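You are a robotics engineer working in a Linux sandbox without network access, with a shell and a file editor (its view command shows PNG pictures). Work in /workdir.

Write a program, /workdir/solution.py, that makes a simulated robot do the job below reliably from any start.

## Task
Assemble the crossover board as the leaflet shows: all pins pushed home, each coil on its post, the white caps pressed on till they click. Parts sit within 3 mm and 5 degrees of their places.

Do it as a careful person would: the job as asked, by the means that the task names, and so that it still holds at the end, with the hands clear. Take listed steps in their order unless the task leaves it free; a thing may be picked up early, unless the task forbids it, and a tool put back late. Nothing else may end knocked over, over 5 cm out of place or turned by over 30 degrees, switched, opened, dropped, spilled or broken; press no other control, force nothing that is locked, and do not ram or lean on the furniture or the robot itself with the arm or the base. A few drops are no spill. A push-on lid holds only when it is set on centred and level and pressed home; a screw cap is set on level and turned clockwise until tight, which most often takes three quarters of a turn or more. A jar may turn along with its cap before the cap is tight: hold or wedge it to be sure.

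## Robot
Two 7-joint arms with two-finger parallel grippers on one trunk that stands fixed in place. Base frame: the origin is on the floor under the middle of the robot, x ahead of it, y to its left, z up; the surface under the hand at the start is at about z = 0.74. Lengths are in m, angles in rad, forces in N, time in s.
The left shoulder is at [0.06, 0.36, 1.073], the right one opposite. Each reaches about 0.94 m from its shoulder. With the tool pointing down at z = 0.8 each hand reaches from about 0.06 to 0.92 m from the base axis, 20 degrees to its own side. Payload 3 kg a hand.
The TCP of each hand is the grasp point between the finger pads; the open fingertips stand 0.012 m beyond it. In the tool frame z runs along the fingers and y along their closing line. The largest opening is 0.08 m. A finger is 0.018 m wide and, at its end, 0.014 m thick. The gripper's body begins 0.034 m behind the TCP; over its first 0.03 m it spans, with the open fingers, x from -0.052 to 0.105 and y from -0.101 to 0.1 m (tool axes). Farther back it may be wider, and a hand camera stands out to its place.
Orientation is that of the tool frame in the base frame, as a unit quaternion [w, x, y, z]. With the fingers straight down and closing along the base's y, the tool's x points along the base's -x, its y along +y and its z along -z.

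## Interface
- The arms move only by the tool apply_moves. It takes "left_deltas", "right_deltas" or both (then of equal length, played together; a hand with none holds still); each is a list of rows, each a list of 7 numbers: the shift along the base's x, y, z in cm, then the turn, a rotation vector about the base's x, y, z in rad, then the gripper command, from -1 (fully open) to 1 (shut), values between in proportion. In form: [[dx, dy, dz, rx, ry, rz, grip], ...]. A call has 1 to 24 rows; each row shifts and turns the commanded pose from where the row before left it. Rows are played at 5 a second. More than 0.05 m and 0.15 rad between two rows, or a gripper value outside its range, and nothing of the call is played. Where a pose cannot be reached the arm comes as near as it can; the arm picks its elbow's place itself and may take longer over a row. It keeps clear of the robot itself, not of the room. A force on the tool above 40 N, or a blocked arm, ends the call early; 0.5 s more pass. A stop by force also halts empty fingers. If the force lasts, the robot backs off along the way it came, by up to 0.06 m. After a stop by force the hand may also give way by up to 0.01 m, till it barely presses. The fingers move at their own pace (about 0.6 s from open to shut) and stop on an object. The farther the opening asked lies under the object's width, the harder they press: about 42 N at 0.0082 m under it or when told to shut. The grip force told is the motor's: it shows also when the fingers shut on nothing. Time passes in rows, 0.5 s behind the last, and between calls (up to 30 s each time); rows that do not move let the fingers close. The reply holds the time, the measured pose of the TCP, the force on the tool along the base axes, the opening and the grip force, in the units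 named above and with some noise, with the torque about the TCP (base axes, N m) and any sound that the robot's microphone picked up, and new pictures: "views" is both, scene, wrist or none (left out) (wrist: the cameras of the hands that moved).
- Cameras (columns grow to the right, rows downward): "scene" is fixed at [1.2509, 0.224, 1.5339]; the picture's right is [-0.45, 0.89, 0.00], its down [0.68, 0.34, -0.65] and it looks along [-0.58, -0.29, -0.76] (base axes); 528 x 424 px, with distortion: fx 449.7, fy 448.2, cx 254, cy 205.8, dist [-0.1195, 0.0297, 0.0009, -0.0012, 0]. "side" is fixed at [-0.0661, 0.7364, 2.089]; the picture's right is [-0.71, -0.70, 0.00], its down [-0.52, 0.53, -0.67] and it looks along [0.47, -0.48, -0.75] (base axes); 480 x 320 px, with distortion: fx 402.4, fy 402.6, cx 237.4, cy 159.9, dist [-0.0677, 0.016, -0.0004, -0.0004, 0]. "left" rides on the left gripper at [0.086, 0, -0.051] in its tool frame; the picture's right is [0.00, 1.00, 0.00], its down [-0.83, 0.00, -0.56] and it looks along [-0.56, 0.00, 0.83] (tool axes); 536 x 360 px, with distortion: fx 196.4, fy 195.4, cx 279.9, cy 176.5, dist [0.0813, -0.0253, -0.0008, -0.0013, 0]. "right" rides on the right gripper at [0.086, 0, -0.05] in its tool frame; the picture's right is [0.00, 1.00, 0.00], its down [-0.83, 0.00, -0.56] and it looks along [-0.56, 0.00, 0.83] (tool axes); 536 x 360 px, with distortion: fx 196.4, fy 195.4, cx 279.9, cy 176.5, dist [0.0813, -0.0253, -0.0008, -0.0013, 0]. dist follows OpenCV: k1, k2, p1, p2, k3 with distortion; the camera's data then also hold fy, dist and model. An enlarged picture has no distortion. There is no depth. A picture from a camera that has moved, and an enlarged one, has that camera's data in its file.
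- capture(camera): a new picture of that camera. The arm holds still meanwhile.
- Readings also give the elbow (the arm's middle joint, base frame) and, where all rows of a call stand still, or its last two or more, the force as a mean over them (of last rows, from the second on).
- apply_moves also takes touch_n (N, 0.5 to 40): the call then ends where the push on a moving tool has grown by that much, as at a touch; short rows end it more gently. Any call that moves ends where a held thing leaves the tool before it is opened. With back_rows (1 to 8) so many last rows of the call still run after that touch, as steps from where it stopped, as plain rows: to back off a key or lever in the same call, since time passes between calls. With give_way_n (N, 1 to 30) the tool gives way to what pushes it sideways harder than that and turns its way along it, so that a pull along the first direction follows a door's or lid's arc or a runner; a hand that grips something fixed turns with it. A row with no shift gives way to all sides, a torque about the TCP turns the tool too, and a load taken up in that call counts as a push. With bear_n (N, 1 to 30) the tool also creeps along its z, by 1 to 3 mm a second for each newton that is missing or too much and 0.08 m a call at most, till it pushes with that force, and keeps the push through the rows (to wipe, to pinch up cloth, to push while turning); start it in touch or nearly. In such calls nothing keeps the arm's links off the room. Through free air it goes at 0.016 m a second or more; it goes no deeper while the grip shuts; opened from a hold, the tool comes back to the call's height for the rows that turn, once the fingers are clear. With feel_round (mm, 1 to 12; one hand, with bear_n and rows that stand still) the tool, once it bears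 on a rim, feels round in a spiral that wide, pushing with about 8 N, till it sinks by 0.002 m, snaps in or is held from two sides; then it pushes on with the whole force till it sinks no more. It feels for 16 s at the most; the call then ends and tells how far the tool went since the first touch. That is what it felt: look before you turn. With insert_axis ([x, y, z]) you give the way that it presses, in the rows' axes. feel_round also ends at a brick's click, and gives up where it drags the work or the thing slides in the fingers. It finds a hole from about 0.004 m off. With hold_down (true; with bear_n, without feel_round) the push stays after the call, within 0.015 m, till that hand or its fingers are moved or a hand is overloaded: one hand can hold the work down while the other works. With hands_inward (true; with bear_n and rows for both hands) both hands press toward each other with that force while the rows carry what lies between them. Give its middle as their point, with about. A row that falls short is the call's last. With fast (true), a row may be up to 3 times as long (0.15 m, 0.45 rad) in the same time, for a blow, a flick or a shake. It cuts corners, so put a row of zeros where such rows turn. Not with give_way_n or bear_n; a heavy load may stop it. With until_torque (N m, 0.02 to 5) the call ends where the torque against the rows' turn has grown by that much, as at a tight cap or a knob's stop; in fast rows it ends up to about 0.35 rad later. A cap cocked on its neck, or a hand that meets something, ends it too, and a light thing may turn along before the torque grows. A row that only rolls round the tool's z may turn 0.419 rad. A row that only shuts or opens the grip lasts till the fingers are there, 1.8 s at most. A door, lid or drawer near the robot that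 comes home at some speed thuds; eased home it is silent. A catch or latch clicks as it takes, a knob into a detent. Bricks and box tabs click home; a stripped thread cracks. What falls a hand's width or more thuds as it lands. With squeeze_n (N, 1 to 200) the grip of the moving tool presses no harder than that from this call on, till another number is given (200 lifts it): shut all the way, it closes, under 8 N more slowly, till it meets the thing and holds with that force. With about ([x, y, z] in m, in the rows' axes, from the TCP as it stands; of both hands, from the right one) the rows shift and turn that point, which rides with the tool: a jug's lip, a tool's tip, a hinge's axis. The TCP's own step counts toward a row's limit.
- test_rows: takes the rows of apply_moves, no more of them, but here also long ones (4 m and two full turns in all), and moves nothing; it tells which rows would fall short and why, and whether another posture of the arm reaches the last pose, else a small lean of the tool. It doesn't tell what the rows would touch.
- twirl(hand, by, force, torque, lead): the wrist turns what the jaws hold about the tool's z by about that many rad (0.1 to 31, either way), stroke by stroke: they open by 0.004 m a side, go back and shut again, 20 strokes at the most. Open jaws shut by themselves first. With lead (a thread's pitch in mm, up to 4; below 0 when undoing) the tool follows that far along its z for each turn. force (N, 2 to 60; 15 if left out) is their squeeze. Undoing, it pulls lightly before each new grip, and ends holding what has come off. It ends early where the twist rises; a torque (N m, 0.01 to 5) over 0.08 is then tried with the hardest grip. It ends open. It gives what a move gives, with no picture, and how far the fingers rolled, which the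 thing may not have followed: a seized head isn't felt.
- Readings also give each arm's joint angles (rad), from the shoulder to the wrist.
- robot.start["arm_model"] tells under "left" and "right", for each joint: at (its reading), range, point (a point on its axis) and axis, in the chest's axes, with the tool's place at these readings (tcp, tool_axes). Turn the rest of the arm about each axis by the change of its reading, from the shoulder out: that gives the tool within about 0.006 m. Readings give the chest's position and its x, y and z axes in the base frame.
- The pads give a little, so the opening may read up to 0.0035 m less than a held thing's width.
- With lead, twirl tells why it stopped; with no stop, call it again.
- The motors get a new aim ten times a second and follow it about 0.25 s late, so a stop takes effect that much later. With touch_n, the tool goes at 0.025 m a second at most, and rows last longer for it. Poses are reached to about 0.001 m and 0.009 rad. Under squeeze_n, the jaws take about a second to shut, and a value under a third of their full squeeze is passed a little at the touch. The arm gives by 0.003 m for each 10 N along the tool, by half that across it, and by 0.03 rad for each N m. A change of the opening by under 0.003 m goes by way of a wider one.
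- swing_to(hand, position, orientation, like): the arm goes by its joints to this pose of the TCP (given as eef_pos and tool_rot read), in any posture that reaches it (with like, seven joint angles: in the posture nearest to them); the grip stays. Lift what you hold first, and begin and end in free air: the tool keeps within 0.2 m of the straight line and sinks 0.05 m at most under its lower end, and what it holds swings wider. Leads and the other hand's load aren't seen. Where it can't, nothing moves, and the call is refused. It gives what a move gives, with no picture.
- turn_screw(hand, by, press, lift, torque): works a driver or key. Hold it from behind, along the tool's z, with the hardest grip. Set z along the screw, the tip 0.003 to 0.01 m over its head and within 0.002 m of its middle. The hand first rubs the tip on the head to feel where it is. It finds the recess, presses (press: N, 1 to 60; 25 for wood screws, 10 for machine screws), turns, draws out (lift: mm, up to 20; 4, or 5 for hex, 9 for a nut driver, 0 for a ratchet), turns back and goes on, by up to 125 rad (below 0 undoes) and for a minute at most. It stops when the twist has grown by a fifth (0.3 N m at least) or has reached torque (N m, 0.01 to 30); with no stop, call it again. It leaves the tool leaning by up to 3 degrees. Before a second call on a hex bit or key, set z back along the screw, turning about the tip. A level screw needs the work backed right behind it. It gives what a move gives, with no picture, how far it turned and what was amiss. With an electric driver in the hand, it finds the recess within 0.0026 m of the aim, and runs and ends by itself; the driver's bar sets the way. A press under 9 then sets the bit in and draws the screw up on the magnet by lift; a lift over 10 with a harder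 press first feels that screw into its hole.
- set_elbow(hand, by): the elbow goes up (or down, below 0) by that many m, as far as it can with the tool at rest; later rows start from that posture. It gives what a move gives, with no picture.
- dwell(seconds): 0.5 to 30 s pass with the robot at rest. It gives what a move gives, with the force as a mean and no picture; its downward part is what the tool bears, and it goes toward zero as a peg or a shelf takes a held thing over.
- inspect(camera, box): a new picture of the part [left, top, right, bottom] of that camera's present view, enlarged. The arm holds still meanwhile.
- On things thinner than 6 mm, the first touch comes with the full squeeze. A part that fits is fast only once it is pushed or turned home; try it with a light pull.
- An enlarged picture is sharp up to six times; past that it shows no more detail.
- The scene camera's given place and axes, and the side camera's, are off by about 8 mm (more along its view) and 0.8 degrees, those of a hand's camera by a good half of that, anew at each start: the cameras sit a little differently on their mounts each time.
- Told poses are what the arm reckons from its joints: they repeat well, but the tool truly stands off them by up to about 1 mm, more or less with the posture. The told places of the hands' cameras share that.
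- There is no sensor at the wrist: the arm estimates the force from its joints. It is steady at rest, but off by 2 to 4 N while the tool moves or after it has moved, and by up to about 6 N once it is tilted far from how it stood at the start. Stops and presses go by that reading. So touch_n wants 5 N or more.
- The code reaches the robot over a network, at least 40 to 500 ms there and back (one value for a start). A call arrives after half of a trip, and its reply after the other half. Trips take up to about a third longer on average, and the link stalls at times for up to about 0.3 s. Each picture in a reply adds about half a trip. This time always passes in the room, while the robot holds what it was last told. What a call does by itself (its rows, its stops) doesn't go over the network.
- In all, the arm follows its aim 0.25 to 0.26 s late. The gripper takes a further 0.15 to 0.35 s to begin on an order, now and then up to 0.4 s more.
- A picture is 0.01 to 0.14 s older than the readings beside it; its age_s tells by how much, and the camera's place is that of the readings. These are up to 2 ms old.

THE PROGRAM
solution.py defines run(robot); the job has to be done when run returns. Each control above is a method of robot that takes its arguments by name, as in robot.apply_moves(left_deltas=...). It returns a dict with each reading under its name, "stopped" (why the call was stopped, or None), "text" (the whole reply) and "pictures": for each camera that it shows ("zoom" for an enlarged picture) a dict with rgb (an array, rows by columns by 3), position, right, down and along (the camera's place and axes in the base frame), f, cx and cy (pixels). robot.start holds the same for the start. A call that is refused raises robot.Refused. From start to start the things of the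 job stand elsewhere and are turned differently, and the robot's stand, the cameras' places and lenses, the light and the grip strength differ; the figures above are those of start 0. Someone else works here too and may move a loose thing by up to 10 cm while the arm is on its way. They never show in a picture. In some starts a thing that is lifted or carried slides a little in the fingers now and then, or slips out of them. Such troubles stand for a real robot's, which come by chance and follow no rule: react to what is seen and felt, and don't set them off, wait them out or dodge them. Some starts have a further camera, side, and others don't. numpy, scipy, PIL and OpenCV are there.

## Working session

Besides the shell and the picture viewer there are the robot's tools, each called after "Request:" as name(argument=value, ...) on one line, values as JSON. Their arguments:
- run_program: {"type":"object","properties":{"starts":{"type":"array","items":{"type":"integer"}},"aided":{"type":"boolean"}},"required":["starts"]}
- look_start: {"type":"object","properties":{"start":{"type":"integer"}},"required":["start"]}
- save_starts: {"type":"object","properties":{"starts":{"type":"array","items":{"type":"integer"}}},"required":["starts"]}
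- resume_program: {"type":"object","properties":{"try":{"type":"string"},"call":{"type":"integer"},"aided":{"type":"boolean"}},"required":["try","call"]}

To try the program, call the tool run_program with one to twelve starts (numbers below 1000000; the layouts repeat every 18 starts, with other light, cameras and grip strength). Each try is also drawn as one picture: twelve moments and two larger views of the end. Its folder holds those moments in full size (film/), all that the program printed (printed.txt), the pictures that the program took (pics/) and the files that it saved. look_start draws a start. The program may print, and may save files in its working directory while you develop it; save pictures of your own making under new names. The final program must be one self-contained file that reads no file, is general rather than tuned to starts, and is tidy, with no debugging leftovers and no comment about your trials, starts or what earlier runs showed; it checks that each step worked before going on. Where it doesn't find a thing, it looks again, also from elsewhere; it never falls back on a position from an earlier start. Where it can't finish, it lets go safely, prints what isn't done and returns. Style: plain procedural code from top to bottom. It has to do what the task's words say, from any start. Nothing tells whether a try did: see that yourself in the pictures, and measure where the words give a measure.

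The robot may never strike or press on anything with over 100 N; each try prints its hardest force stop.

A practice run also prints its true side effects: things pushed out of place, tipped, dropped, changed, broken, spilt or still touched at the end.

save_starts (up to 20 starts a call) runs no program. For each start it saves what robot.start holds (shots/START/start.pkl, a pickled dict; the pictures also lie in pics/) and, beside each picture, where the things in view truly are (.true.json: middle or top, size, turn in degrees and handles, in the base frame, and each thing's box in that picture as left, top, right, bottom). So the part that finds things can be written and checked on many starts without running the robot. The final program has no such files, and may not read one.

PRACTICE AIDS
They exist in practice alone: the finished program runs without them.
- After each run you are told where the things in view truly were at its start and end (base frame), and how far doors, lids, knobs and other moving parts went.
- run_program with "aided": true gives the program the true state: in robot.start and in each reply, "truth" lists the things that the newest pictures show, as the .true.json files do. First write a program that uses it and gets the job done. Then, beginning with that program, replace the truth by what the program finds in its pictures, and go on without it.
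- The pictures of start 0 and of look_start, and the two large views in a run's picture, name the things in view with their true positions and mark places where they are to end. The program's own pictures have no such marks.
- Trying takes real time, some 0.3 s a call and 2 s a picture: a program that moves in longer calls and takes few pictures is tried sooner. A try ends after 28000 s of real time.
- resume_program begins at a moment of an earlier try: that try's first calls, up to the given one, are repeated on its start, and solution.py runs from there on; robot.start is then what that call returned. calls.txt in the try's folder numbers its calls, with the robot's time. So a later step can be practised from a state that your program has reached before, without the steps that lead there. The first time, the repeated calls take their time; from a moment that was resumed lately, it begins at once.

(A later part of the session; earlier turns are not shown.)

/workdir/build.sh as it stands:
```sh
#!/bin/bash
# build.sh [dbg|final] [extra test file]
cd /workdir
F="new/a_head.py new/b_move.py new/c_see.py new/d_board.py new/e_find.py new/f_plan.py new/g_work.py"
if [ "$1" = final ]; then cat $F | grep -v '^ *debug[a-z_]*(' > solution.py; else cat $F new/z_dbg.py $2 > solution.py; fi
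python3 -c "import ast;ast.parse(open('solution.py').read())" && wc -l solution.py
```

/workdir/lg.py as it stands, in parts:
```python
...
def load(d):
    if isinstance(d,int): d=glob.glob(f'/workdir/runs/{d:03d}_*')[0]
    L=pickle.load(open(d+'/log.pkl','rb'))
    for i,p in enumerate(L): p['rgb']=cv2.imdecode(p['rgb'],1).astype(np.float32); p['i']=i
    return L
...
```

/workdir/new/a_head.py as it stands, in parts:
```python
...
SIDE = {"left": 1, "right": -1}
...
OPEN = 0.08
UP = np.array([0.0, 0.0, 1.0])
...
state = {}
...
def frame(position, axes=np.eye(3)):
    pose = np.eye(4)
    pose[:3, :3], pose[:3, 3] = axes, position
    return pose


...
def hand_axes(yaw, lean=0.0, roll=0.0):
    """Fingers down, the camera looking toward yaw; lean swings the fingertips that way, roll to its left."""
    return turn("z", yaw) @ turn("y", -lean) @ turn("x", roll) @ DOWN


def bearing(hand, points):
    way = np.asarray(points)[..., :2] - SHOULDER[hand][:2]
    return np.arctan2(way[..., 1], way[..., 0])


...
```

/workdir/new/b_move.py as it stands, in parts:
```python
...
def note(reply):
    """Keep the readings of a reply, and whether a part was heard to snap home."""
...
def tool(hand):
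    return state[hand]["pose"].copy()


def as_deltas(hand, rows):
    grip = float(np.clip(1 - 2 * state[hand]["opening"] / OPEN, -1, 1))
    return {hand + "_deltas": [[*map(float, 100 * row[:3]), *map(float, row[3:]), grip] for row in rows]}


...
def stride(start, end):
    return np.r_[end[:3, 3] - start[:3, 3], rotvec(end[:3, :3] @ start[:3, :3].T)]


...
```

View /workdir/runs/013_start202/film.png

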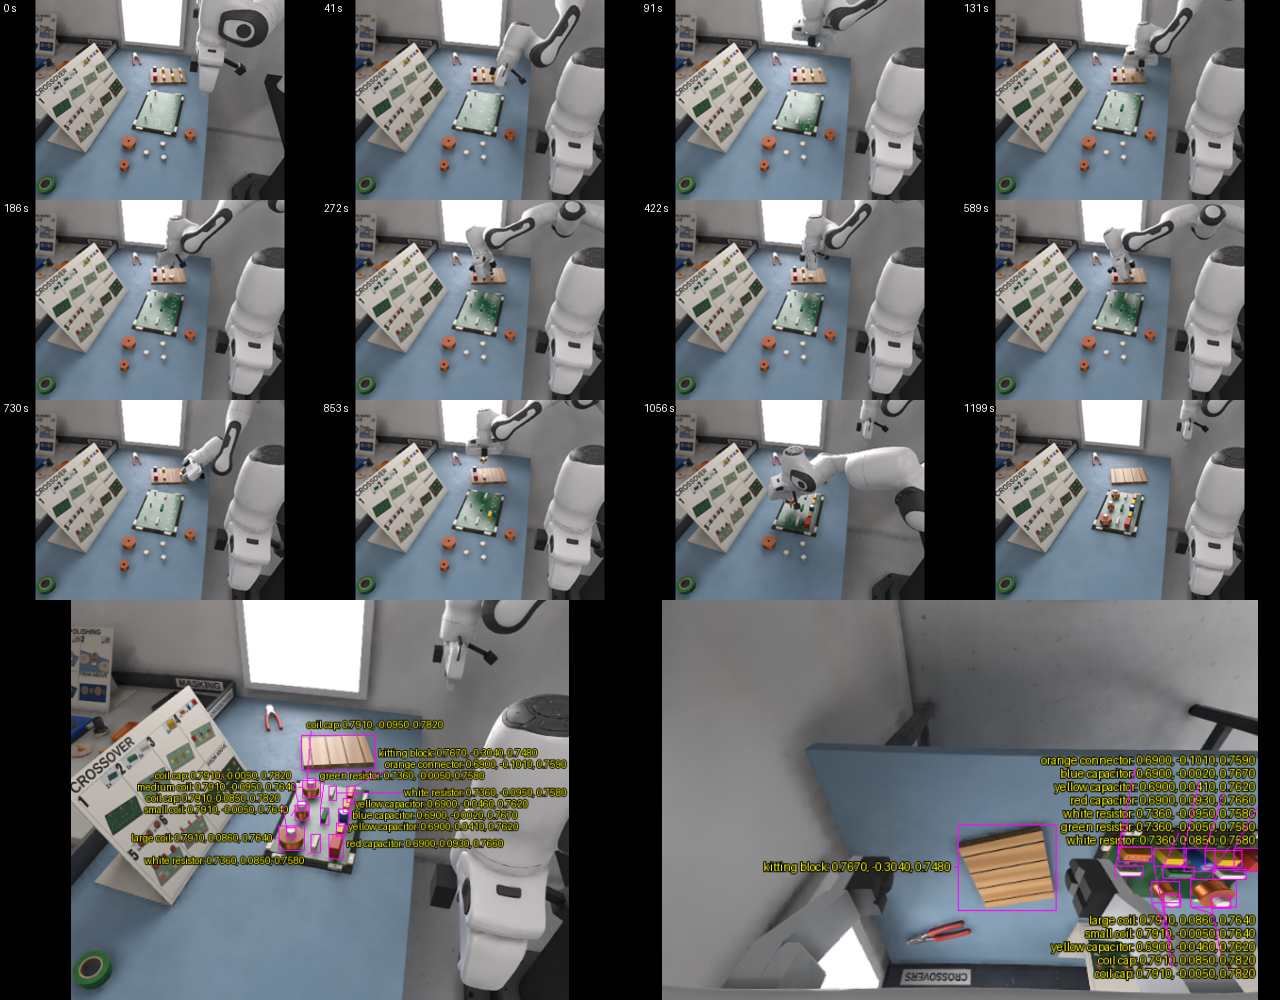

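```bash
cd /workdir; ls shots; ls shots/0/pics; cat mont.py; python3 - <<'E'
import cv2,glob,numpy as np
ims=[]
for n in range(18):
    f=f'shots/{n}/pics/000_right.png'
    fs=glob.glob(f'shots/{n}/pics/*right.png')
    im=cv2.imread(fs[0]); im=cv2.resize(im,(400,268)); cv2.putText(im,str(n),(5,20),0,0.7,(255,0,255),2); ims.append(im)
rows=[np.hstack(ims[i:i+4]) for i in range(0,16,4)]
cv2.imwrite('pics/m.png',np.vstack(rows))
E
```

```text
0
1
10
11
12
13
14
15
16
17
2
3
4
5
6
7
8
9
000_left.json
000_left.png
000_left.true.json
000_right.json
000_right.png
000_right.true.json
000_scene.json
000_scene.png
000_scene.true.json
000_side.json
000_side.png
000_side.true.json
import sys,glob
from PIL import Image, ImageDraw
def mont(fs,out,cols=3,w=536,h=360,rot=False):
    rows=(len(fs)+cols-1)//cols
    W=Image.new('RGB',(w*cols,h*rows))
    for s,f in enumerate(fs):
        im=Image.open(f) if isinstance(f,str) else Image.fromarray(f)
        if rot: im=im.rotate(180)
        im.thumbnail((w,h))
        if isinstance(f,str): ImageDraw.Draw(im).text((2,2),f.split('/')[-1][:-4],fill=(255,255,0))
        W.paste(im,((s%cols)*w,(s//cols)*h))
    W.save(out)
if __name__=='__main__':
    d=sys.argv[1]; a,b=int(sys.argv[2]),int(sys.argv[3])
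    cols=int(sys.argv[4]) if len(sys.argv)>4 else 3
    w=int(sys.argv[5]) if len(sys.argv)>5 else 536
    fs=[f for f in sorted(glob.glob(d+'/pics/*.png')) if a<=int(f.split('/')[-1].split('_')[0])<=b]
    mont(fs,'/workdir/pics/m.png',cols,w,w*360//536,rot=len(sys.argv)>6)
    print(len(fs))
```

View /workdir/pics/m.png

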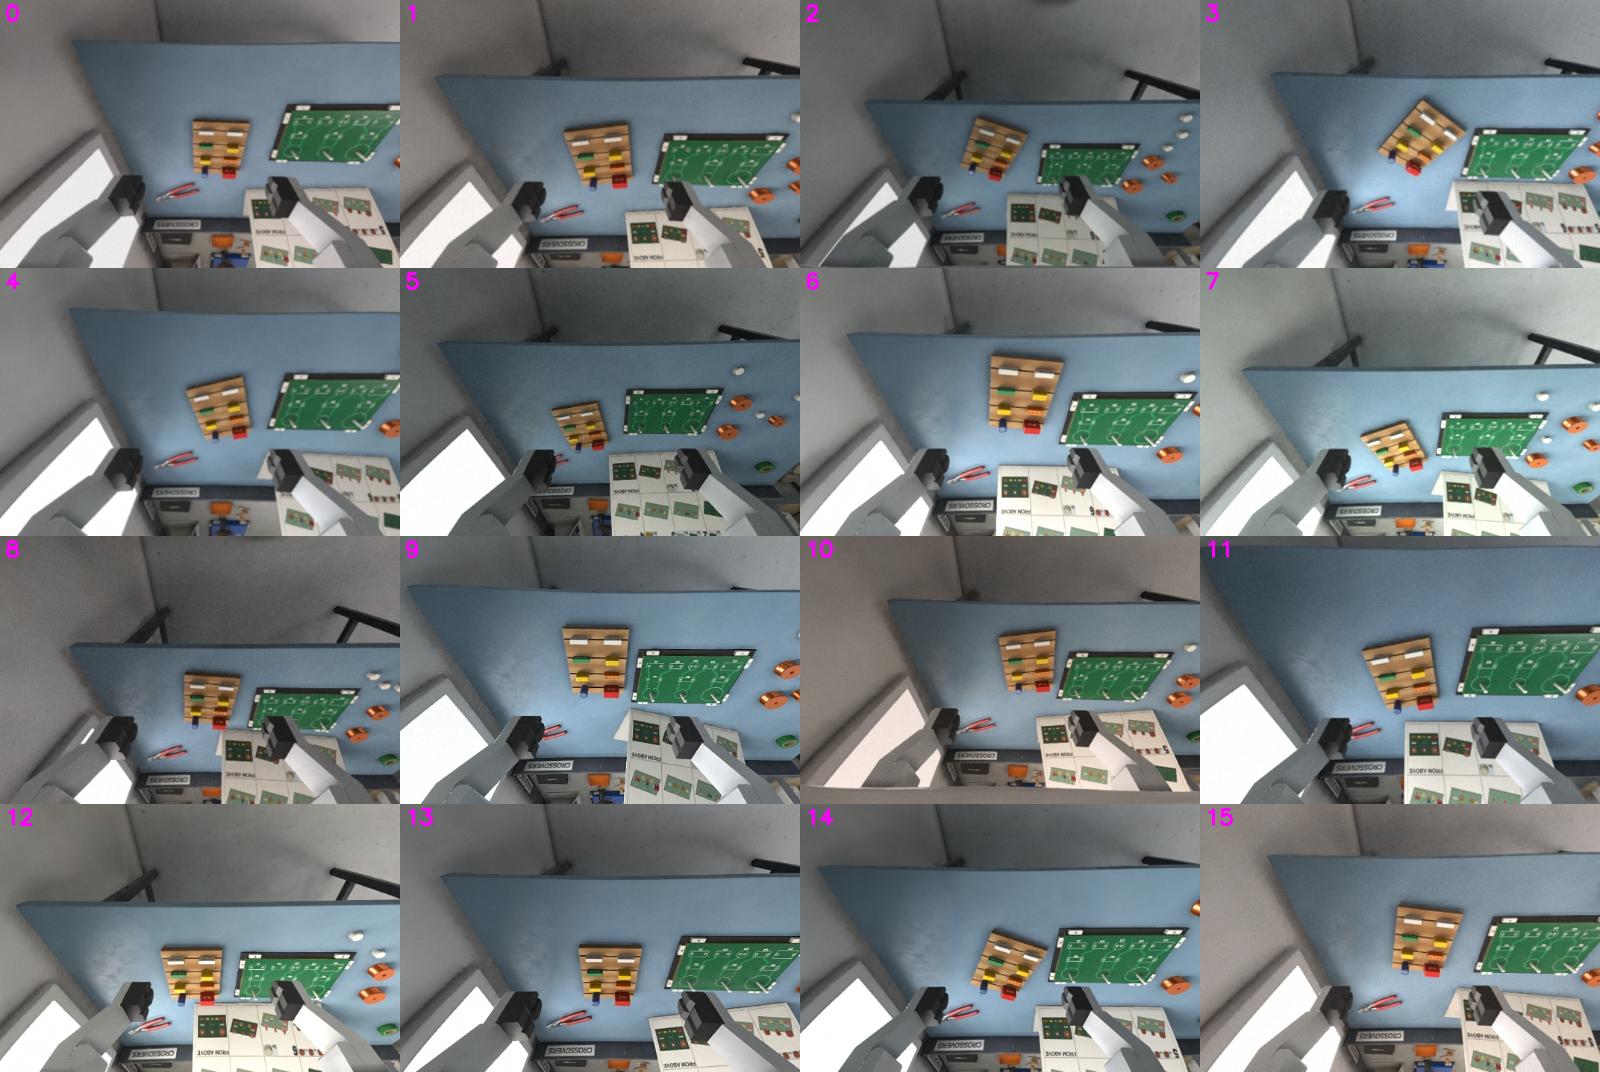

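```bash
cd /workdir; cp solution.py sol_dbg_013.py; cat > solution.py <<'E'
import numpy as np
def show(r,tag):
    print(tag, r.get("right_eef_pos"), r.get("right_tool_rot"), "elbow", r.get("right_elbow"), r.get("right_joint angles"), [l for l in r["text"].split("\n") if not l.startswith(("left_","right_","chest","time","truth"))])
def run(robot):
    show(robot.start,"start")
    print(list(robot.start.keys()))
    r=robot.set_elbow(hand="right",by=0.05); show(r,"up .05")
    r=robot.set_elbow(hand="right",by=0.3); show(r,"up .3")
    print(robot.test_rows(right_deltas=[[0,0,1,0,0,0,1]])["text"])
E
python3 - <<'E'
import json,numpy as np,cv2
for n,(u,v) in {0:(73,41),2:(66,101),12:(18,102)}.items():
    d=json.load(open(f'shots/{n}/pics/000_right.json')); 
    if n==0: print(d)
    K=np.array([[d['f'],0,d['cx']],[0,d.get('fy',d['f']),d['cy']],[0,0,1]])
    x=cv2.undistortPoints(np.array([[[u*536/400,v*360/268]]],float),K,np.array(d['dist']))[0,0]
    ray=x[0]*np.array(d['right'])+x[1]*np.array(d['down'])+np.array(d['along']); p=np.array(d['position'])
    print(n,p+ray*(0.74-p[2])/ray[2])
E
```

```text
{'position': [0.4939, -0.3439, 1.0912], 'right': [-0.0004, 1.0, -0.0001], 'down': [0.8266, 0.0004, 0.5629], 'along': [0.5629, 0.0001, -0.8266], 'f': 196.4, 'cx': 279.9, 'cy': 176.5, 'fy': 195.4, 'dist': [0.0813, -0.0253, -0.0008, -0.0013, 0], 'model': 'radial', 'age_s': 0.024}
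0 [ 0.51830121 -0.60886758  0.74      ]
2 [ 0.517      -0.60946565  0.74      ]
12 [ 0.51892526 -0.610049    0.74      ]
```

Request:
resume_program(try="013_start202", call=108)

```text
start 202: the program ran to its end; ended at 215 s after 3 calls; force stops 0; side effects: xo c2 is still touched; picture: runs/014_start202/film.png
truly, at the start (base frame, m): large coil middle [0.824, 0.218, 0.751], turned -118.0 degrees; small coil middle [0.804, 0.323, 0.751], turned -80.0 degrees; medium coil middle [0.59, 0.119, 0.751], turned -120.0 degrees; white resistor middle [0.686, -0.285, 0.76], turned -74.0 degrees; green resistor middle [0.755, -0.344, 0.76], turned -74.0 degrees; white resistor middle [0.707, -0.358, 0.76], turned -74.0 degrees; red capacitor middle [0.83, -0.243, 0.768], turned -74.0 degrees; yellow capacitor middle [0.734, -0.271, 0.765], turned -74.0 degrees; blue capacitor middle [0.851, -0.317, 0.769], turned -74.0 degrees; yellow capacitor middle [0.803, -0.33, 0.765], turned -74.0 degrees; orange connector middle [0.782, -0.257, 0.761], turned -74.0 degrees; coil cap middle [0.743, 0.246, 0.746], turned -53.0 degrees; coil cap middle [0.674, 0.251, 0.746], turned -60.0 degrees; coil cap middle [0.691, 0.19, 0.746], turned -60.0 degrees; kitting block middle [0.768, -0.301, 0.748], turned -74.0 degrees; crossover board middle [0.745, -0.005, 0.764], turned -90.0 degrees
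truly, at the end (base frame, m): large coil middle [0.824, 0.218, 0.751], turned -118.0 degrees; small coil middle [0.804, 0.323, 0.751], turned -80.0 degrees; medium coil middle [0.59, 0.119, 0.751], turned -120.0 degrees; white resistor middle [0.737, 0.085, 0.758], turned -90.0 degrees; green resistor middle [0.737, -0.006, 0.758], turned -90.0 degrees; white resistor middle [0.737, -0.095, 0.758], turned -90.0 degrees; red capacitor middle [0.83, -0.243, 0.768], turned -74.0 degrees; yellow capacitor middle [0.713, -0.272, 0.824], turned -85.0 degrees; blue capacitor middle [0.851, -0.317, 0.769], turned -74.0 degrees; yellow capacitor middle [0.803, -0.33, 0.765], turned -74.0 degrees; orange connector middle [0.782, -0.257, 0.761], turned -74.0 degrees; coil cap middle [0.743, 0.246, 0.746], turned -53.0 degrees; coil cap middle [0.674, 0.251, 0.746], turned -60.0 degrees; coil cap middle [0.691, 0.19, 0.746], turned -60.0 degrees; kitting block middle [0.768, -0.301, 0.748], turned -74.0 degrees; crossover board middle [0.745, -0.006, 0.764], turned -90.0 degrees
start [0.716, -0.2733, 0.8379] [-0.042, 0.994, 0.03, 0.099] elbow [0.3092, -0.5442, 1.1769] [-0.88, 1.129, 1.147, 1.834, -1.299, 0.88, -2.384] ["right joints allow a turn about the tool's z of: [5.76, -1.222]", 'the right forearm leant on something, up to 35 N', 'stops so far: 1', 'stopped in row 8 (right hand): the arm was blocked (forearm on something outside); the commanded pose is now the measured one']
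['stopped', 'text', 'time', 'left_eef_pos', 'left_tool_rot', 'left_contact_force', 'left_moment', 'left_finger_gap', 'left_gripper_force', 'left_joint angles', 'left_elbow', 'right_eef_pos', 'right_tool_rot', 'right_contact_force', 'right_moment', 'right_finger_gap', 'right_gripper_force', 'right_joint angles', 'right_elbow', "right joints allow a turn about the tool's z of", 'the right forearm leant on something, up to 35 N', 'chest position', 'chest axes', 'stops so far', 'stopped in row 8 (right hand)', 'pictures', 'arm_model']
up .05 [0.7161, -0.273, 0.8382] [-0.042, 0.994, 0.03, 0.1] elbow [0.312, -0.504, 1.2231] [-0.752, 0.932, 0.948, 1.855, -1.061, 0.698, -2.464] ['stops so far: 1']
up .3 [0.7161, -0.2718, 0.8384] [-0.042, 0.994, 0.031, 0.101] elbow [0.3041, -0.343, 1.289] [0.037, 0.593, 0.094, 1.937, 0.038, 0.405, -3.128] ['right hand out of reach, approached as far as the arm can: row 1', 'stops so far: 1']
every row is in reach
```

```bash
cd /workdir; ls runs | tr '\n' ' '; echo; for d in runs/00[7-9]_* runs/01[0-3]_*; do [ -f $d/trace.txt ] && grep -v '^   \.' $d/trace.txt | awk -v d=$d '/STEP/{s=$0} /\] hold/{split($0,a,"[][]"); n=split(a[4],b," "); if (b[n]<-2.5) {print d, s; print "    " substr($0,1,150); c=5; next}} c>0{ if ($0 !~ /holes/) print "       " substr($0,1,130); c--}' ; done | head -150; python3 -c "
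import pickle;s=pickle.load(open('shots/0/start.pkl','rb'))
for j in s['arm_model']['right']['joints'] if isinstance(s['arm_model']['right'],dict) and 'joints' in s['arm_model']['right'] else s['arm_model']['right']: print(j)"
```

```text
002_start2 003_start0 004_start0 005_start0 006_start0 007_start1 007_start2 007_start3 007_start4 008_start10 008_start11 008_start12 008_start13 008_start14 008_start5 008_start6 008_start7 008_start8 008_start9 009_start100 009_start101 009_start102 009_start103 009_start104 009_start105 009_start106 009_start107 009_start108 009_start109 009_start110 009_start111 010_start0 011_start0 012_start0 012_start12 012_start8 013_start200 013_start201 013_start202 013_start203 013_start204 013_start205 013_start206 013_start207 013_start208 013_start209 014_start202 
runs/012_start0 [46] STEP R2
    [57] hold p21 [-0.2 -0.1 -2.9] -0.1deg q0.96 gap0.0099 err=[ 0.2 -0.7  0.3] true yaw -90.0 tilt 1
       [59] touch 2.7 False
       [61] pressed 2.7 True
       [63] STEP R3
       [65] block [ 0.7944 -0.313 ] 88.1 2.2
runs/012_start0 [136] STEP C3
    [169] hold p47 [-0.1 -0.4 -5.9] 0.0deg q0.59 gap0.0207 err=[ 0.7  0.4 -7.7] true yaw -94.0 tilt 1
       [171] touch -4.5 False
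       [175] seen p48 blue c 0.722 -0.273 q0.82
       [182] ends blue capacitor [0.05  0.065] [0.28 2.86]
       [182] examined p49 blue capacitor [ 0.7218 -0.2695  0.7737] z [ 0.08  0.27 -0.96] x [-0.84 -0.5  -0.21] q0.57 err=[1.5 1.6 8. ] tr
       [183] plan right blue capacitor [ 0.724 -0.264  0.775] tw1.12 lean-54 roll-0 -> [ 0.599 -0.03   0.757] tw2.89 lean20 roll-0 tilt90
runs/012_start0 [136] STEP C3
    [324] hold p91 [-0.2  0.3 -2.6] 1.6deg q1.00 gap0.0204 err=[7.7 1.5 0.3] true yaw -73.0 tilt 90
       [328] touch 0.8 False
       [333] seen p92 blue c 0.598 -0.030 q0.62?
       [340] ends blue capacitor [0.014 0.25 ] [1.56 1.58]
       [340] examined p93 blue capacitor [ 0.5997 -0.0293  0.7516] z [ 0.96  0.29 -0.01] x [-0.13  0.39 -0.91] q0.97 err=[ 0.3 -1.3  0.6]
       [341] plan right blue capacitor [ 0.603 -0.028  0.758] tw-0.25 lean-39 roll0 -> [ 0.72  -0.274  0.779] tw0.98 lean40 roll-0 tilt11
runs/012_start0 [136] STEP C3
    [591] hold p152 [ 0.8  0.4 -3.5] -0.0deg q0.64 gap0.0207 err=[ 2.6 -4.5 -6.6] true yaw 132.0 tilt 14
       [591] pressed -1.6 False
       [593] STEP C1
       [596] block [ 0.7892 -0.3135] 86.5 2.1
       [596] seen p153 red ca 0.868 -0.283 q0.92
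       [597] plan right red capacitor [ 0.868 -0.283  0.772] tw-0.17 lean9 roll-0 -> [ 0.718 -0.27   0.772] tw-0.21 lean9 roll-0 tilt0 [0
runs/012_start12 [155] STEP C3
    [224] hold p65 [ 1.  -0.1 -3.2] 0.1deg q0.96 gap0.0206 err=[6.6 2.3 1.4] true yaw -86.0 tilt 76
       [226] touch -0.8 False
       [230] seen p66 blue c 0.599 -0.033 q0.62?
       [237] ends blue capacitor [0.235 0.012] [1.56 1.58]
       [237] examined p67 blue capacitor [ 0.6001 -0.0324  0.752 ] z [0.96 0.28 0.01] x [-0.23  0.81 -0.54] q0.96 err=[-0.2 -0.4  0.9] tr
       [238] plan right blue capacitor [ 0.6   -0.032  0.758] tw-0.26 lean-33 roll-0 -> [ 0.651 -0.236  0.776] tw0.37 lean45 roll-0 tilt1
runs/012_start12 [155] STEP C3
    [270] hold p79 [  0.1  -1.3 -19.1] 0.1deg q0.61 gap0.0206 err=[  9.7   1.8 -17.1] true yaw -83.0 tilt 75
       [274] touch -4.6 False
       [278] seen p80 blue c 0.601 -0.028 q0.60?
       [285] ends blue capacitor [0.016 0.244] [1.57 1.57]
       [285] examined p81 blue capacitor [ 0.6016 -0.0278  0.752 ] z [ 0.96  0.29 -0.  ] x [-0.23  0.76 -0.61] q0.97 err=[ 0.2 -0.8  1. ]
       [286] plan right blue capacitor [ 0.602 -0.028  0.759] tw-0.25 lean-36 roll0 -> [ 0.651 -0.236  0.776] tw0.45 lean43 roll0 tilt11 
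runs/012_start12 [155] STEP C3
    [320] hold p93 [ -0.4   0.8 -11.7] -0.0deg q0.63 gap0.021 err=[  7.7   4.3 -11.1] true yaw -115.0 tilt 76
       [323] touch -3.9 False
       [327] seen p94 blue c 0.603 -0.032 q0.62?
       [334] ends blue capacitor [0.014 0.226] [1.56 1.58]
       [334] examined p95 blue capacitor [ 0.6033 -0.0313  0.7519] z [ 0.95  0.3  -0.01] x [-0.09  0.26 -0.96] q0.97 err=[-0.  -0.4  0.9]
       [335] plan right blue capacitor [ 0.603 -0.031  0.758] tw2.90 lean24 roll-0 -> [ 0.654 -0.232  0.776] tw1.08 lean-55 roll-0 tilt11
runs/012_start12 [155] STEP C3
    [476] hold p133 [ 0.3  0.7 -8.6] 0.1deg q0.61 gap0.0206 err=[ 7.5  3.6 -7.2] true yaw 95.0 tilt 76
       [479] touch -4.0 False
       [483] seen p134 blue c 0.599 -0.034 q0.66?
       [490] ends blue capacitor [0.012 0.251] [1.56 1.58]
       [490] examined p135 blue capacitor [ 0.6004 -0.0336  0.7518] z [ 0.97  0.26 -0.01] x [-0.25  0.9  -0.35] q0.97 err=[ 0.  -0.5  0.9
       [492] test_rows left hand would fall short: row 2, 3, 4, 5, 6 (row 2: the arm would meet the other arm; short by 0.049 m and 0.314
runs/013_start200 [82] STEP C2
    [92] hold p25 [  0.   -0.3 -20.7] 0.0deg q0.87 gap0.0138 err=[ 0.4 -0.7  2.6] true yaw -90.0 tilt 20
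       [97] touch 10.3 False
       [100] hold p26 [-0.   0.1 -0.1] 0.0deg q0.96 gap0.0138 err=[0.3 1.8 1.5] true yaw -90.0 tilt 13
       [102] touch 9.8 False
runs/013_start200 [82] STEP C2
    [613] hold p138 [ -0.   -0.4 -20.1] 0.0deg q0.90 gap0.0139 err=[0.6 1.2 1. ] true yaw -90.0 tilt 6
       [618] touch 11.5 False
       [621] hold p139 [-0.  -0.4  0.3] 0.0deg q0.96 gap0.0139 err=[ 0.4  3.2 -0.5] true yaw -89.0 tilt 0
       [626] touch 5.1 True
runs/013_start202 [438] STEP J1
    [449] hold p109 [ 0.   0.7 -3.7] 0.0deg q0.89 gap0.0143 err=[-0.4  2.4  1. ] true yaw -90.0 tilt 1
       [454] touch 3.2 False
       [456] pressed 3.2 True
       [458] STEP C3
       [460] block [ 0.7674 -0.3023] 107.5 2.0
at
range
point
axis
slides
tcp
tool_axes
```

```bash
cd /workdir; python3 -c "
import pickle,numpy as np;np.set_printoptions(precision=4,suppress=True);s=pickle.load(open('shots/0/start.pkl','rb'))
for h in ('right','left'):
  for k,v in s['arm_model'][h].items(): print(h,k,np.array(v).round(4).tolist())"
cat > new/x_elb.py <<'E'
def run(robot):
    state.clear()
    state.update(robot=robot, left={}, right={}, done=[], loose=[], snapped=False)
    note(robot.start)
    for hand in SIDE:
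        state[hand].update(aim=tool(hand)[:3, :3], opening=OPEN, mount=np.zeros(6), load=np.zeros((0, 3)))
    hand = "right"
    def go(pos, tw, lean, n):
        end = frame(pos, hand_axes(bearing(hand, pos) - SIDE[hand] * tw, np.radians(lean)))
        row = stride(tool(hand), end)
        count = int(max(np.linalg.norm(row[:3]) / 0.035, np.linalg.norm(row[3:]) / 0.12)) + 1
        print("GO", pos, tw, lean)
        for k in range(0, count, n):
            r = robot.apply_moves(**as_deltas(hand, [row / count] * min(n, count - k))); note(r)
            print("  ", r["right_elbow"], r["right_joint angles"], r["stopped"] or "")
            if r["right_elbow"][1] < -0.46:
                r = robot.set_elbow(hand=hand, by=0.3); note(r); print("   UP", r["right_elbow"], r["right_joint angles"], r["time"])
    go([0.7, -0.27, 0.90], 0, 0, 24)
    go([0.7, -0.27, 0.86], 1.6, 0, 4)
    go([0.74, -0.27, 0.86], 2.9, 24, 4)
    go([0.68, -0.28, 0.86], 3.25, -55, 3)
    go([0.68, -0.28, 0.86], 1.6, -50, 3)
    go([0.68, -0.28, 0.86], 1.6, 40, 3)
    go([0.68, -0.28, 0.86], 0, 0, 4)
    go([0.68, -0.28, 0.86], -1.6, 0, 4)
    go([0.68, -0.28, 0.86], -1.6, -45, 3)
    go([0.68, -0.28, 0.86], 0, 0, 4)
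    go([0.69, 0.09, 0.86], 1.0, 0, 4)
E
./build.sh dbg new/x_elb.py
```

```text
right at [0.0407, -0.0482, -0.0092, 2.2094, -0.0004, 0.9795, 0.0328]
right range [[-2.8623, 2.8623], [-1.7279, 1.7279], [-2.8623, 2.8623], [0.1047, 3.0369], [-2.8623, 2.8623], [-0.576, 3.1241], [-3.6477, 2.0769]]
right point [[0.06, -0.36, 0.0], [0.06, -0.36, 0.0], [0.0448, -0.3606, 0.3156], [0.1271, -0.358, 0.3196], [0.4919, -0.3465, 0.1743], [0.4919, -0.3465, 0.1743], [0.5799, -0.3437, 0.0674]]
right axis [[0.0, 0.0, 1.0], [-0.0407, 0.9992, 0.0], [-0.0481, -0.002, 0.9988], [-0.0315, 0.9995, 0.0004], [0.8302, 0.0264, -0.5568], [-0.0317, 0.9995, 0.0001], [0.0008, 0.0002, -1.0]]
1307 solution.pyTraceback (most recent call last):
  File "<string>", line 4, in <module>
    for k,v in s['arm_model'][h].items(): print(h,k,np.array(v).round(4).tolist())
                                                    ~~~~~~~~~~~~~~~~~^^^
numpy._core._exceptions._UFuncOutputCastingError: Cannot cast ufunc 'multiply' output from dtype('float64') to dtype('bool') with casting rule 'same_kind'
```

Request:
resume_program(try="013_start202", call=83)

```text
start 202: the program ran to its end; ended at 221 s after 41 calls; force stops 0; side effects: none; picture: runs/015_start202/film.png
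truly, at the start (base frame, m): large coil middle [0.824, 0.218, 0.751], turned -118.0 degrees; small coil middle [0.804, 0.323, 0.751], turned -80.0 degrees; medium coil middle [0.59, 0.119, 0.751], turned -120.0 degrees; white resistor middle [0.686, -0.285, 0.76], turned -74.0 degrees; green resistor middle [0.755, -0.344, 0.76], turned -74.0 degrees; white resistor middle [0.707, -0.358, 0.76], turned -74.0 degrees; red capacitor middle [0.83, -0.243, 0.768], turned -74.0 degrees; yellow capacitor middle [0.734, -0.271, 0.765], turned -74.0 degrees; blue capacitor middle [0.851, -0.317, 0.769], turned -74.0 degrees; yellow capacitor middle [0.803, -0.33, 0.765], turned -74.0 degrees; orange connector middle [0.782, -0.257, 0.761], turned -74.0 degrees; coil cap middle [0.743, 0.246, 0.746], turned -53.0 degrees; coil cap middle [0.674, 0.251, 0.746], turned -60.0 degrees; coil cap middle [0.691, 0.19, 0.746], turned -60.0 degrees; kitting block middle [0.768, -0.301, 0.748], turned -74.0 degrees; crossover board middle [0.745, -0.005, 0.764], turned -90.0 degrees
truly, at the end (base frame, m): large coil middle [0.824, 0.218, 0.751], turned -118.0 degrees; small coil middle [0.804, 0.323, 0.751], turned -80.0 degrees; medium coil middle [0.59, 0.119, 0.751], turned -120.0 degrees; white resistor middle [0.737, 0.085, 0.758], turned -90.0 degrees; green resistor middle [0.737, -0.006, 0.758], turned -90.0 degrees; white resistor middle [0.737, -0.095, 0.758], turned -90.0 degrees; red capacitor middle [0.83, -0.243, 0.768], turned -74.0 degrees; yellow capacitor middle [0.734, -0.271, 0.765], turned -74.0 degrees; blue capacitor middle [0.851, -0.317, 0.769], turned -74.0 degrees; yellow capacitor middle [0.803, -0.33, 0.765], turned -74.0 degrees; orange connector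 middle [0.782, -0.257, 0.761], turned -74.0 degrees; coil cap middle [0.743, 0.246, 0.746], turned -53.0 degrees; coil cap middle [0.674, 0.251, 0.746], turned -60.0 degrees; coil cap middle [0.691, 0.19, 0.746], turned -60.0 degrees; crossover board middle [0.745, -0.006, 0.764], turned -90.0 degrees; leaflet middle [1.058, 0.089, 0.873], turned -93.0 degrees
.6 -50
   [0.285, -0.2459, 1.2799] [0.583, 0.641, -0.356, 2.283, 0.319, -0.52, -2.96] 
   [0.2329, -0.129, 1.2262] [1.129, 0.892, -0.787, 2.162, 0.942, -0.211, -2.929] 
   [0.166, -0.053, 1.1061] [1.478, 1.372, -1.196, 2.079, 0.993, 0.38, -2.412] 
   [0.1721, -0.0539, 1.0831] [1.464, 1.468, -1.292, 1.946, 0.745, 0.738, -1.946] 
   [0.1941, -0.0621, 1.085] [1.396, 1.464, -1.311, 1.813, 0.618, 0.969, -1.707] 
GO [0.68, -0.28, 0.86] 1.6 40
   [0.213, -0.0822, 1.1519] [1.316, 1.237, -1.246, 1.861, 0.771, 0.929, -1.895] 
   [0.2391, -0.121, 1.2059] [1.183, 1.037, -1.161, 1.869, 0.923, 0.963, -2.091] 
   [0.2661, -0.172, 1.2431] [0.997, 0.878, -1.037, 1.85, 1.049, 1.07, -2.255] 
   [0.293, -0.2182, 1.2521] [0.789, 0.817, -0.916, 1.798, 1.192, 1.262, -2.396] 
   [0.3118, -0.2469, 1.2471] [0.644, 0.826, -0.84, 1.751, 1.29, 1.428, -2.47] 
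GO [0.68, -0.28, 0.86] 0 0
   [0.2871, -0.217, 1.2589] [0.813, 0.794, -0.93, 1.876, 1.328, 1.206, -2.058] 
   [0.2661, -0.184, 1.255] [0.969, 0.827, -1.021, 1.929, 1.304, 1.052, -1.585] 
   [0.2521, -0.151, 1.2341] [1.093, 0.927, -1.117, 1.916, 1.199, 1.014, -1.033] 
   [0.252, -0.1351, 1.2122] [1.126, 1.016, -1.166, 1.85, 1.082, 1.082, -0.613] 
GO [0.68, -0.28, 0.86] -1.6 0
   [0.2499, -0.126, 1.1991] [1.147, 1.072, -1.215, 1.847, 1.145, 1.133, -0.18] 
   [0.249, -0.121, 1.19] [1.162, 1.108, -1.244, 1.845, 1.182, 1.162, 0.265] 
   [0.247, -0.1162, 1.1819] [1.175, 1.143, -1.272, 1.843, 1.215, 1.189, 0.714] 
   [0.2462, -0.1119, 1.1759] [1.185, 1.169, -1.292, 1.843, 1.236, 1.21, 0.935] 
GO [0.68, -0.28, 0.86] -1.6 -45
   [0.276, -0.1561, 1.2079] [1.018, 1.037, -1.196, 1.822, 1.358, 1.351, 0.792] 
   [0.3071, -0.203, 1.218] [0.817, 0.972, -1.07, 1.777, 1.473, 1.543, 0.681] 
   [0.3179, -0.2211, 1.2181] [0.735, 0.963, -1.016, 1.752, 1.506, 1.614, 0.654] 
GO [0.68, -0.28, 0.86] 0 0
   [0.314, -0.2061, 1.2079] [0.791, 1.007, -1.068, 1.676, 1.344, 1.592, 0.34] 
   [0.2989, -0.181, 1.204] [0.895, 1.033, -1.126, 1.676, 1.213, 1.489, 0.002] 
   [0.273, -0.1501, 1.203] [1.037, 1.049, -1.18, 1.756, 1.136, 1.299, -0.351] 
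   [0.2498, -0.128, 1.2009] [1.145, 1.063, -1.208, 1.848, 1.136, 1.122, -0.63] 
GO [0.69, 0.09, 0.86] 1.0 0
   [0.229, -0.1101, 1.1982] [1.227, 1.059, -1.148, 1.735, 1.08, 1.121, -0.867] 
   [0.2281, -0.1019, 1.184] [1.23, 1.089, -1.063, 1.52, 1.004, 1.152, -1.086] 
   [0.2479, -0.104, 1.1499] [1.152, 1.18, -0.962, 1.168, 0.929, 1.223, -1.283] 
   [0.2589, -0.1089, 1.1371] [1.108, 1.215, -0.927, 1.04, 0.902, 1.251, -1.318]
```

```bash
cd /workdir; head -32 runs/015_start202/printed.txt
```

```text
GO [0.7, -0.27, 0.9] 0 0
   [0.2792, -0.3199, 1.312] [0.206, 0.496, -0.072, 1.836, 0.047, 0.81, -0.023] 
GO [0.7, -0.27, 0.86] 1.6 0
   [0.2849, -0.3288, 1.3068] [0.131, 0.515, 0.009, 1.838, -0.012, 0.791, -0.45] 
   [0.2919, -0.34, 1.3028] [0.051, 0.538, 0.094, 1.836, -0.068, 0.773, -0.876] 
   [0.298, -0.351, 1.2968] [-0.023, 0.564, 0.175, 1.834, -0.141, 0.757, -1.292] 
   [0.301, -0.3571, 1.2929] [-0.063, 0.579, 0.218, 1.833, -0.173, 0.75, -1.499] 
GO [0.74, -0.27, 0.86] 2.9 24
   [0.3209, -0.3779, 1.2688] [-0.173, 0.684, 0.339, 1.658, -0.152, 0.955, -1.965] 
   [0.3449, -0.3859, 1.2298] [-0.206, 0.831, 0.415, 1.408, -0.192, 1.222, -2.386] 
   [0.369, -0.3739, 1.177] [-0.164, 1.016, 0.456, 1.077, -0.269, 1.524, -2.794] 
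GO [0.68, -0.28, 0.86] 3.25 -55
   [0.3239, -0.3971, 1.2618] [-0.281, 0.723, 0.471, 1.653, -0.312, 0.916, -2.819] 
   [0.295, -0.401, 1.2961] [-0.319, 0.581, 0.431, 1.998, -0.459, 0.361, -2.77] 
   [0.2939, -0.35, 1.301] [0.07, 0.545, -0.072, 2.176, -0.681, -0.244, -2.543] 
   [0.3069, -0.3561, 1.2872] [-0.019, 0.602, 0.108, 2.292, -0.131, -0.572, -3.147] 
GO [0.68, -0.28, 0.86] 1.6 -50
   [0.285, -0.2459, 1.2799] [0.583, 0.641, -0.356, 2.283, 0.319, -0.52, -2.96] 
   [0.2329, -0.129, 1.2262] [1.129, 0.892, -0.787, 2.162, 0.942, -0.211, -2.929] 
   [0.166, -0.053, 1.1061] [1.478, 1.372, -1.196, 2.079, 0.993, 0.38, -2.412] 
   [0.1721, -0.0539, 1.0831] [1.464, 1.468, -1.292, 1.946, 0.745, 0.738, -1.946] 
   [0.1941, -0.0621, 1.085] [1.396, 1.464, -1.311, 1.813, 0.618, 0.969, -1.707] 
GO [0.68, -0.28, 0.86] 1.6 40
   [0.213, -0.0822, 1.1519] [1.316, 1.237, -1.246, 1.861, 0.771, 0.929, -1.895] 
   [0.2391, -0.121, 1.2059] [1.183, 1.037, -1.161, 1.869, 0.923, 0.963, -2.091] 
   [0.2661, -0.172, 1.2431] [0.997, 0.878, -1.037, 1.85, 1.049, 1.07, -2.255] 
   [0.293, -0.2182, 1.2521] [0.789, 0.817, -0.916, 1.798, 1.192, 1.262, -2.396] 
   [0.3118, -0.2469, 1.2471] [0.644, 0.826, -0.84, 1.751, 1.29, 1.428, -2.47] 
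GO [0.68, -0.28, 0.86] 0 0
   [0.2871, -0.217, 1.2589] [0.813, 0.794, -0.93, 1.876, 1.328, 1.206, -2.058] 
   [0.2661, -0.184, 1.255] [0.969, 0.827, -1.021, 1.929, 1.304, 1.052, -1.585] 
   [0.2521, -0.151, 1.2341] [1.093, 0.927, -1.117, 1.916, 1.199, 1.014, -1.033] 
```

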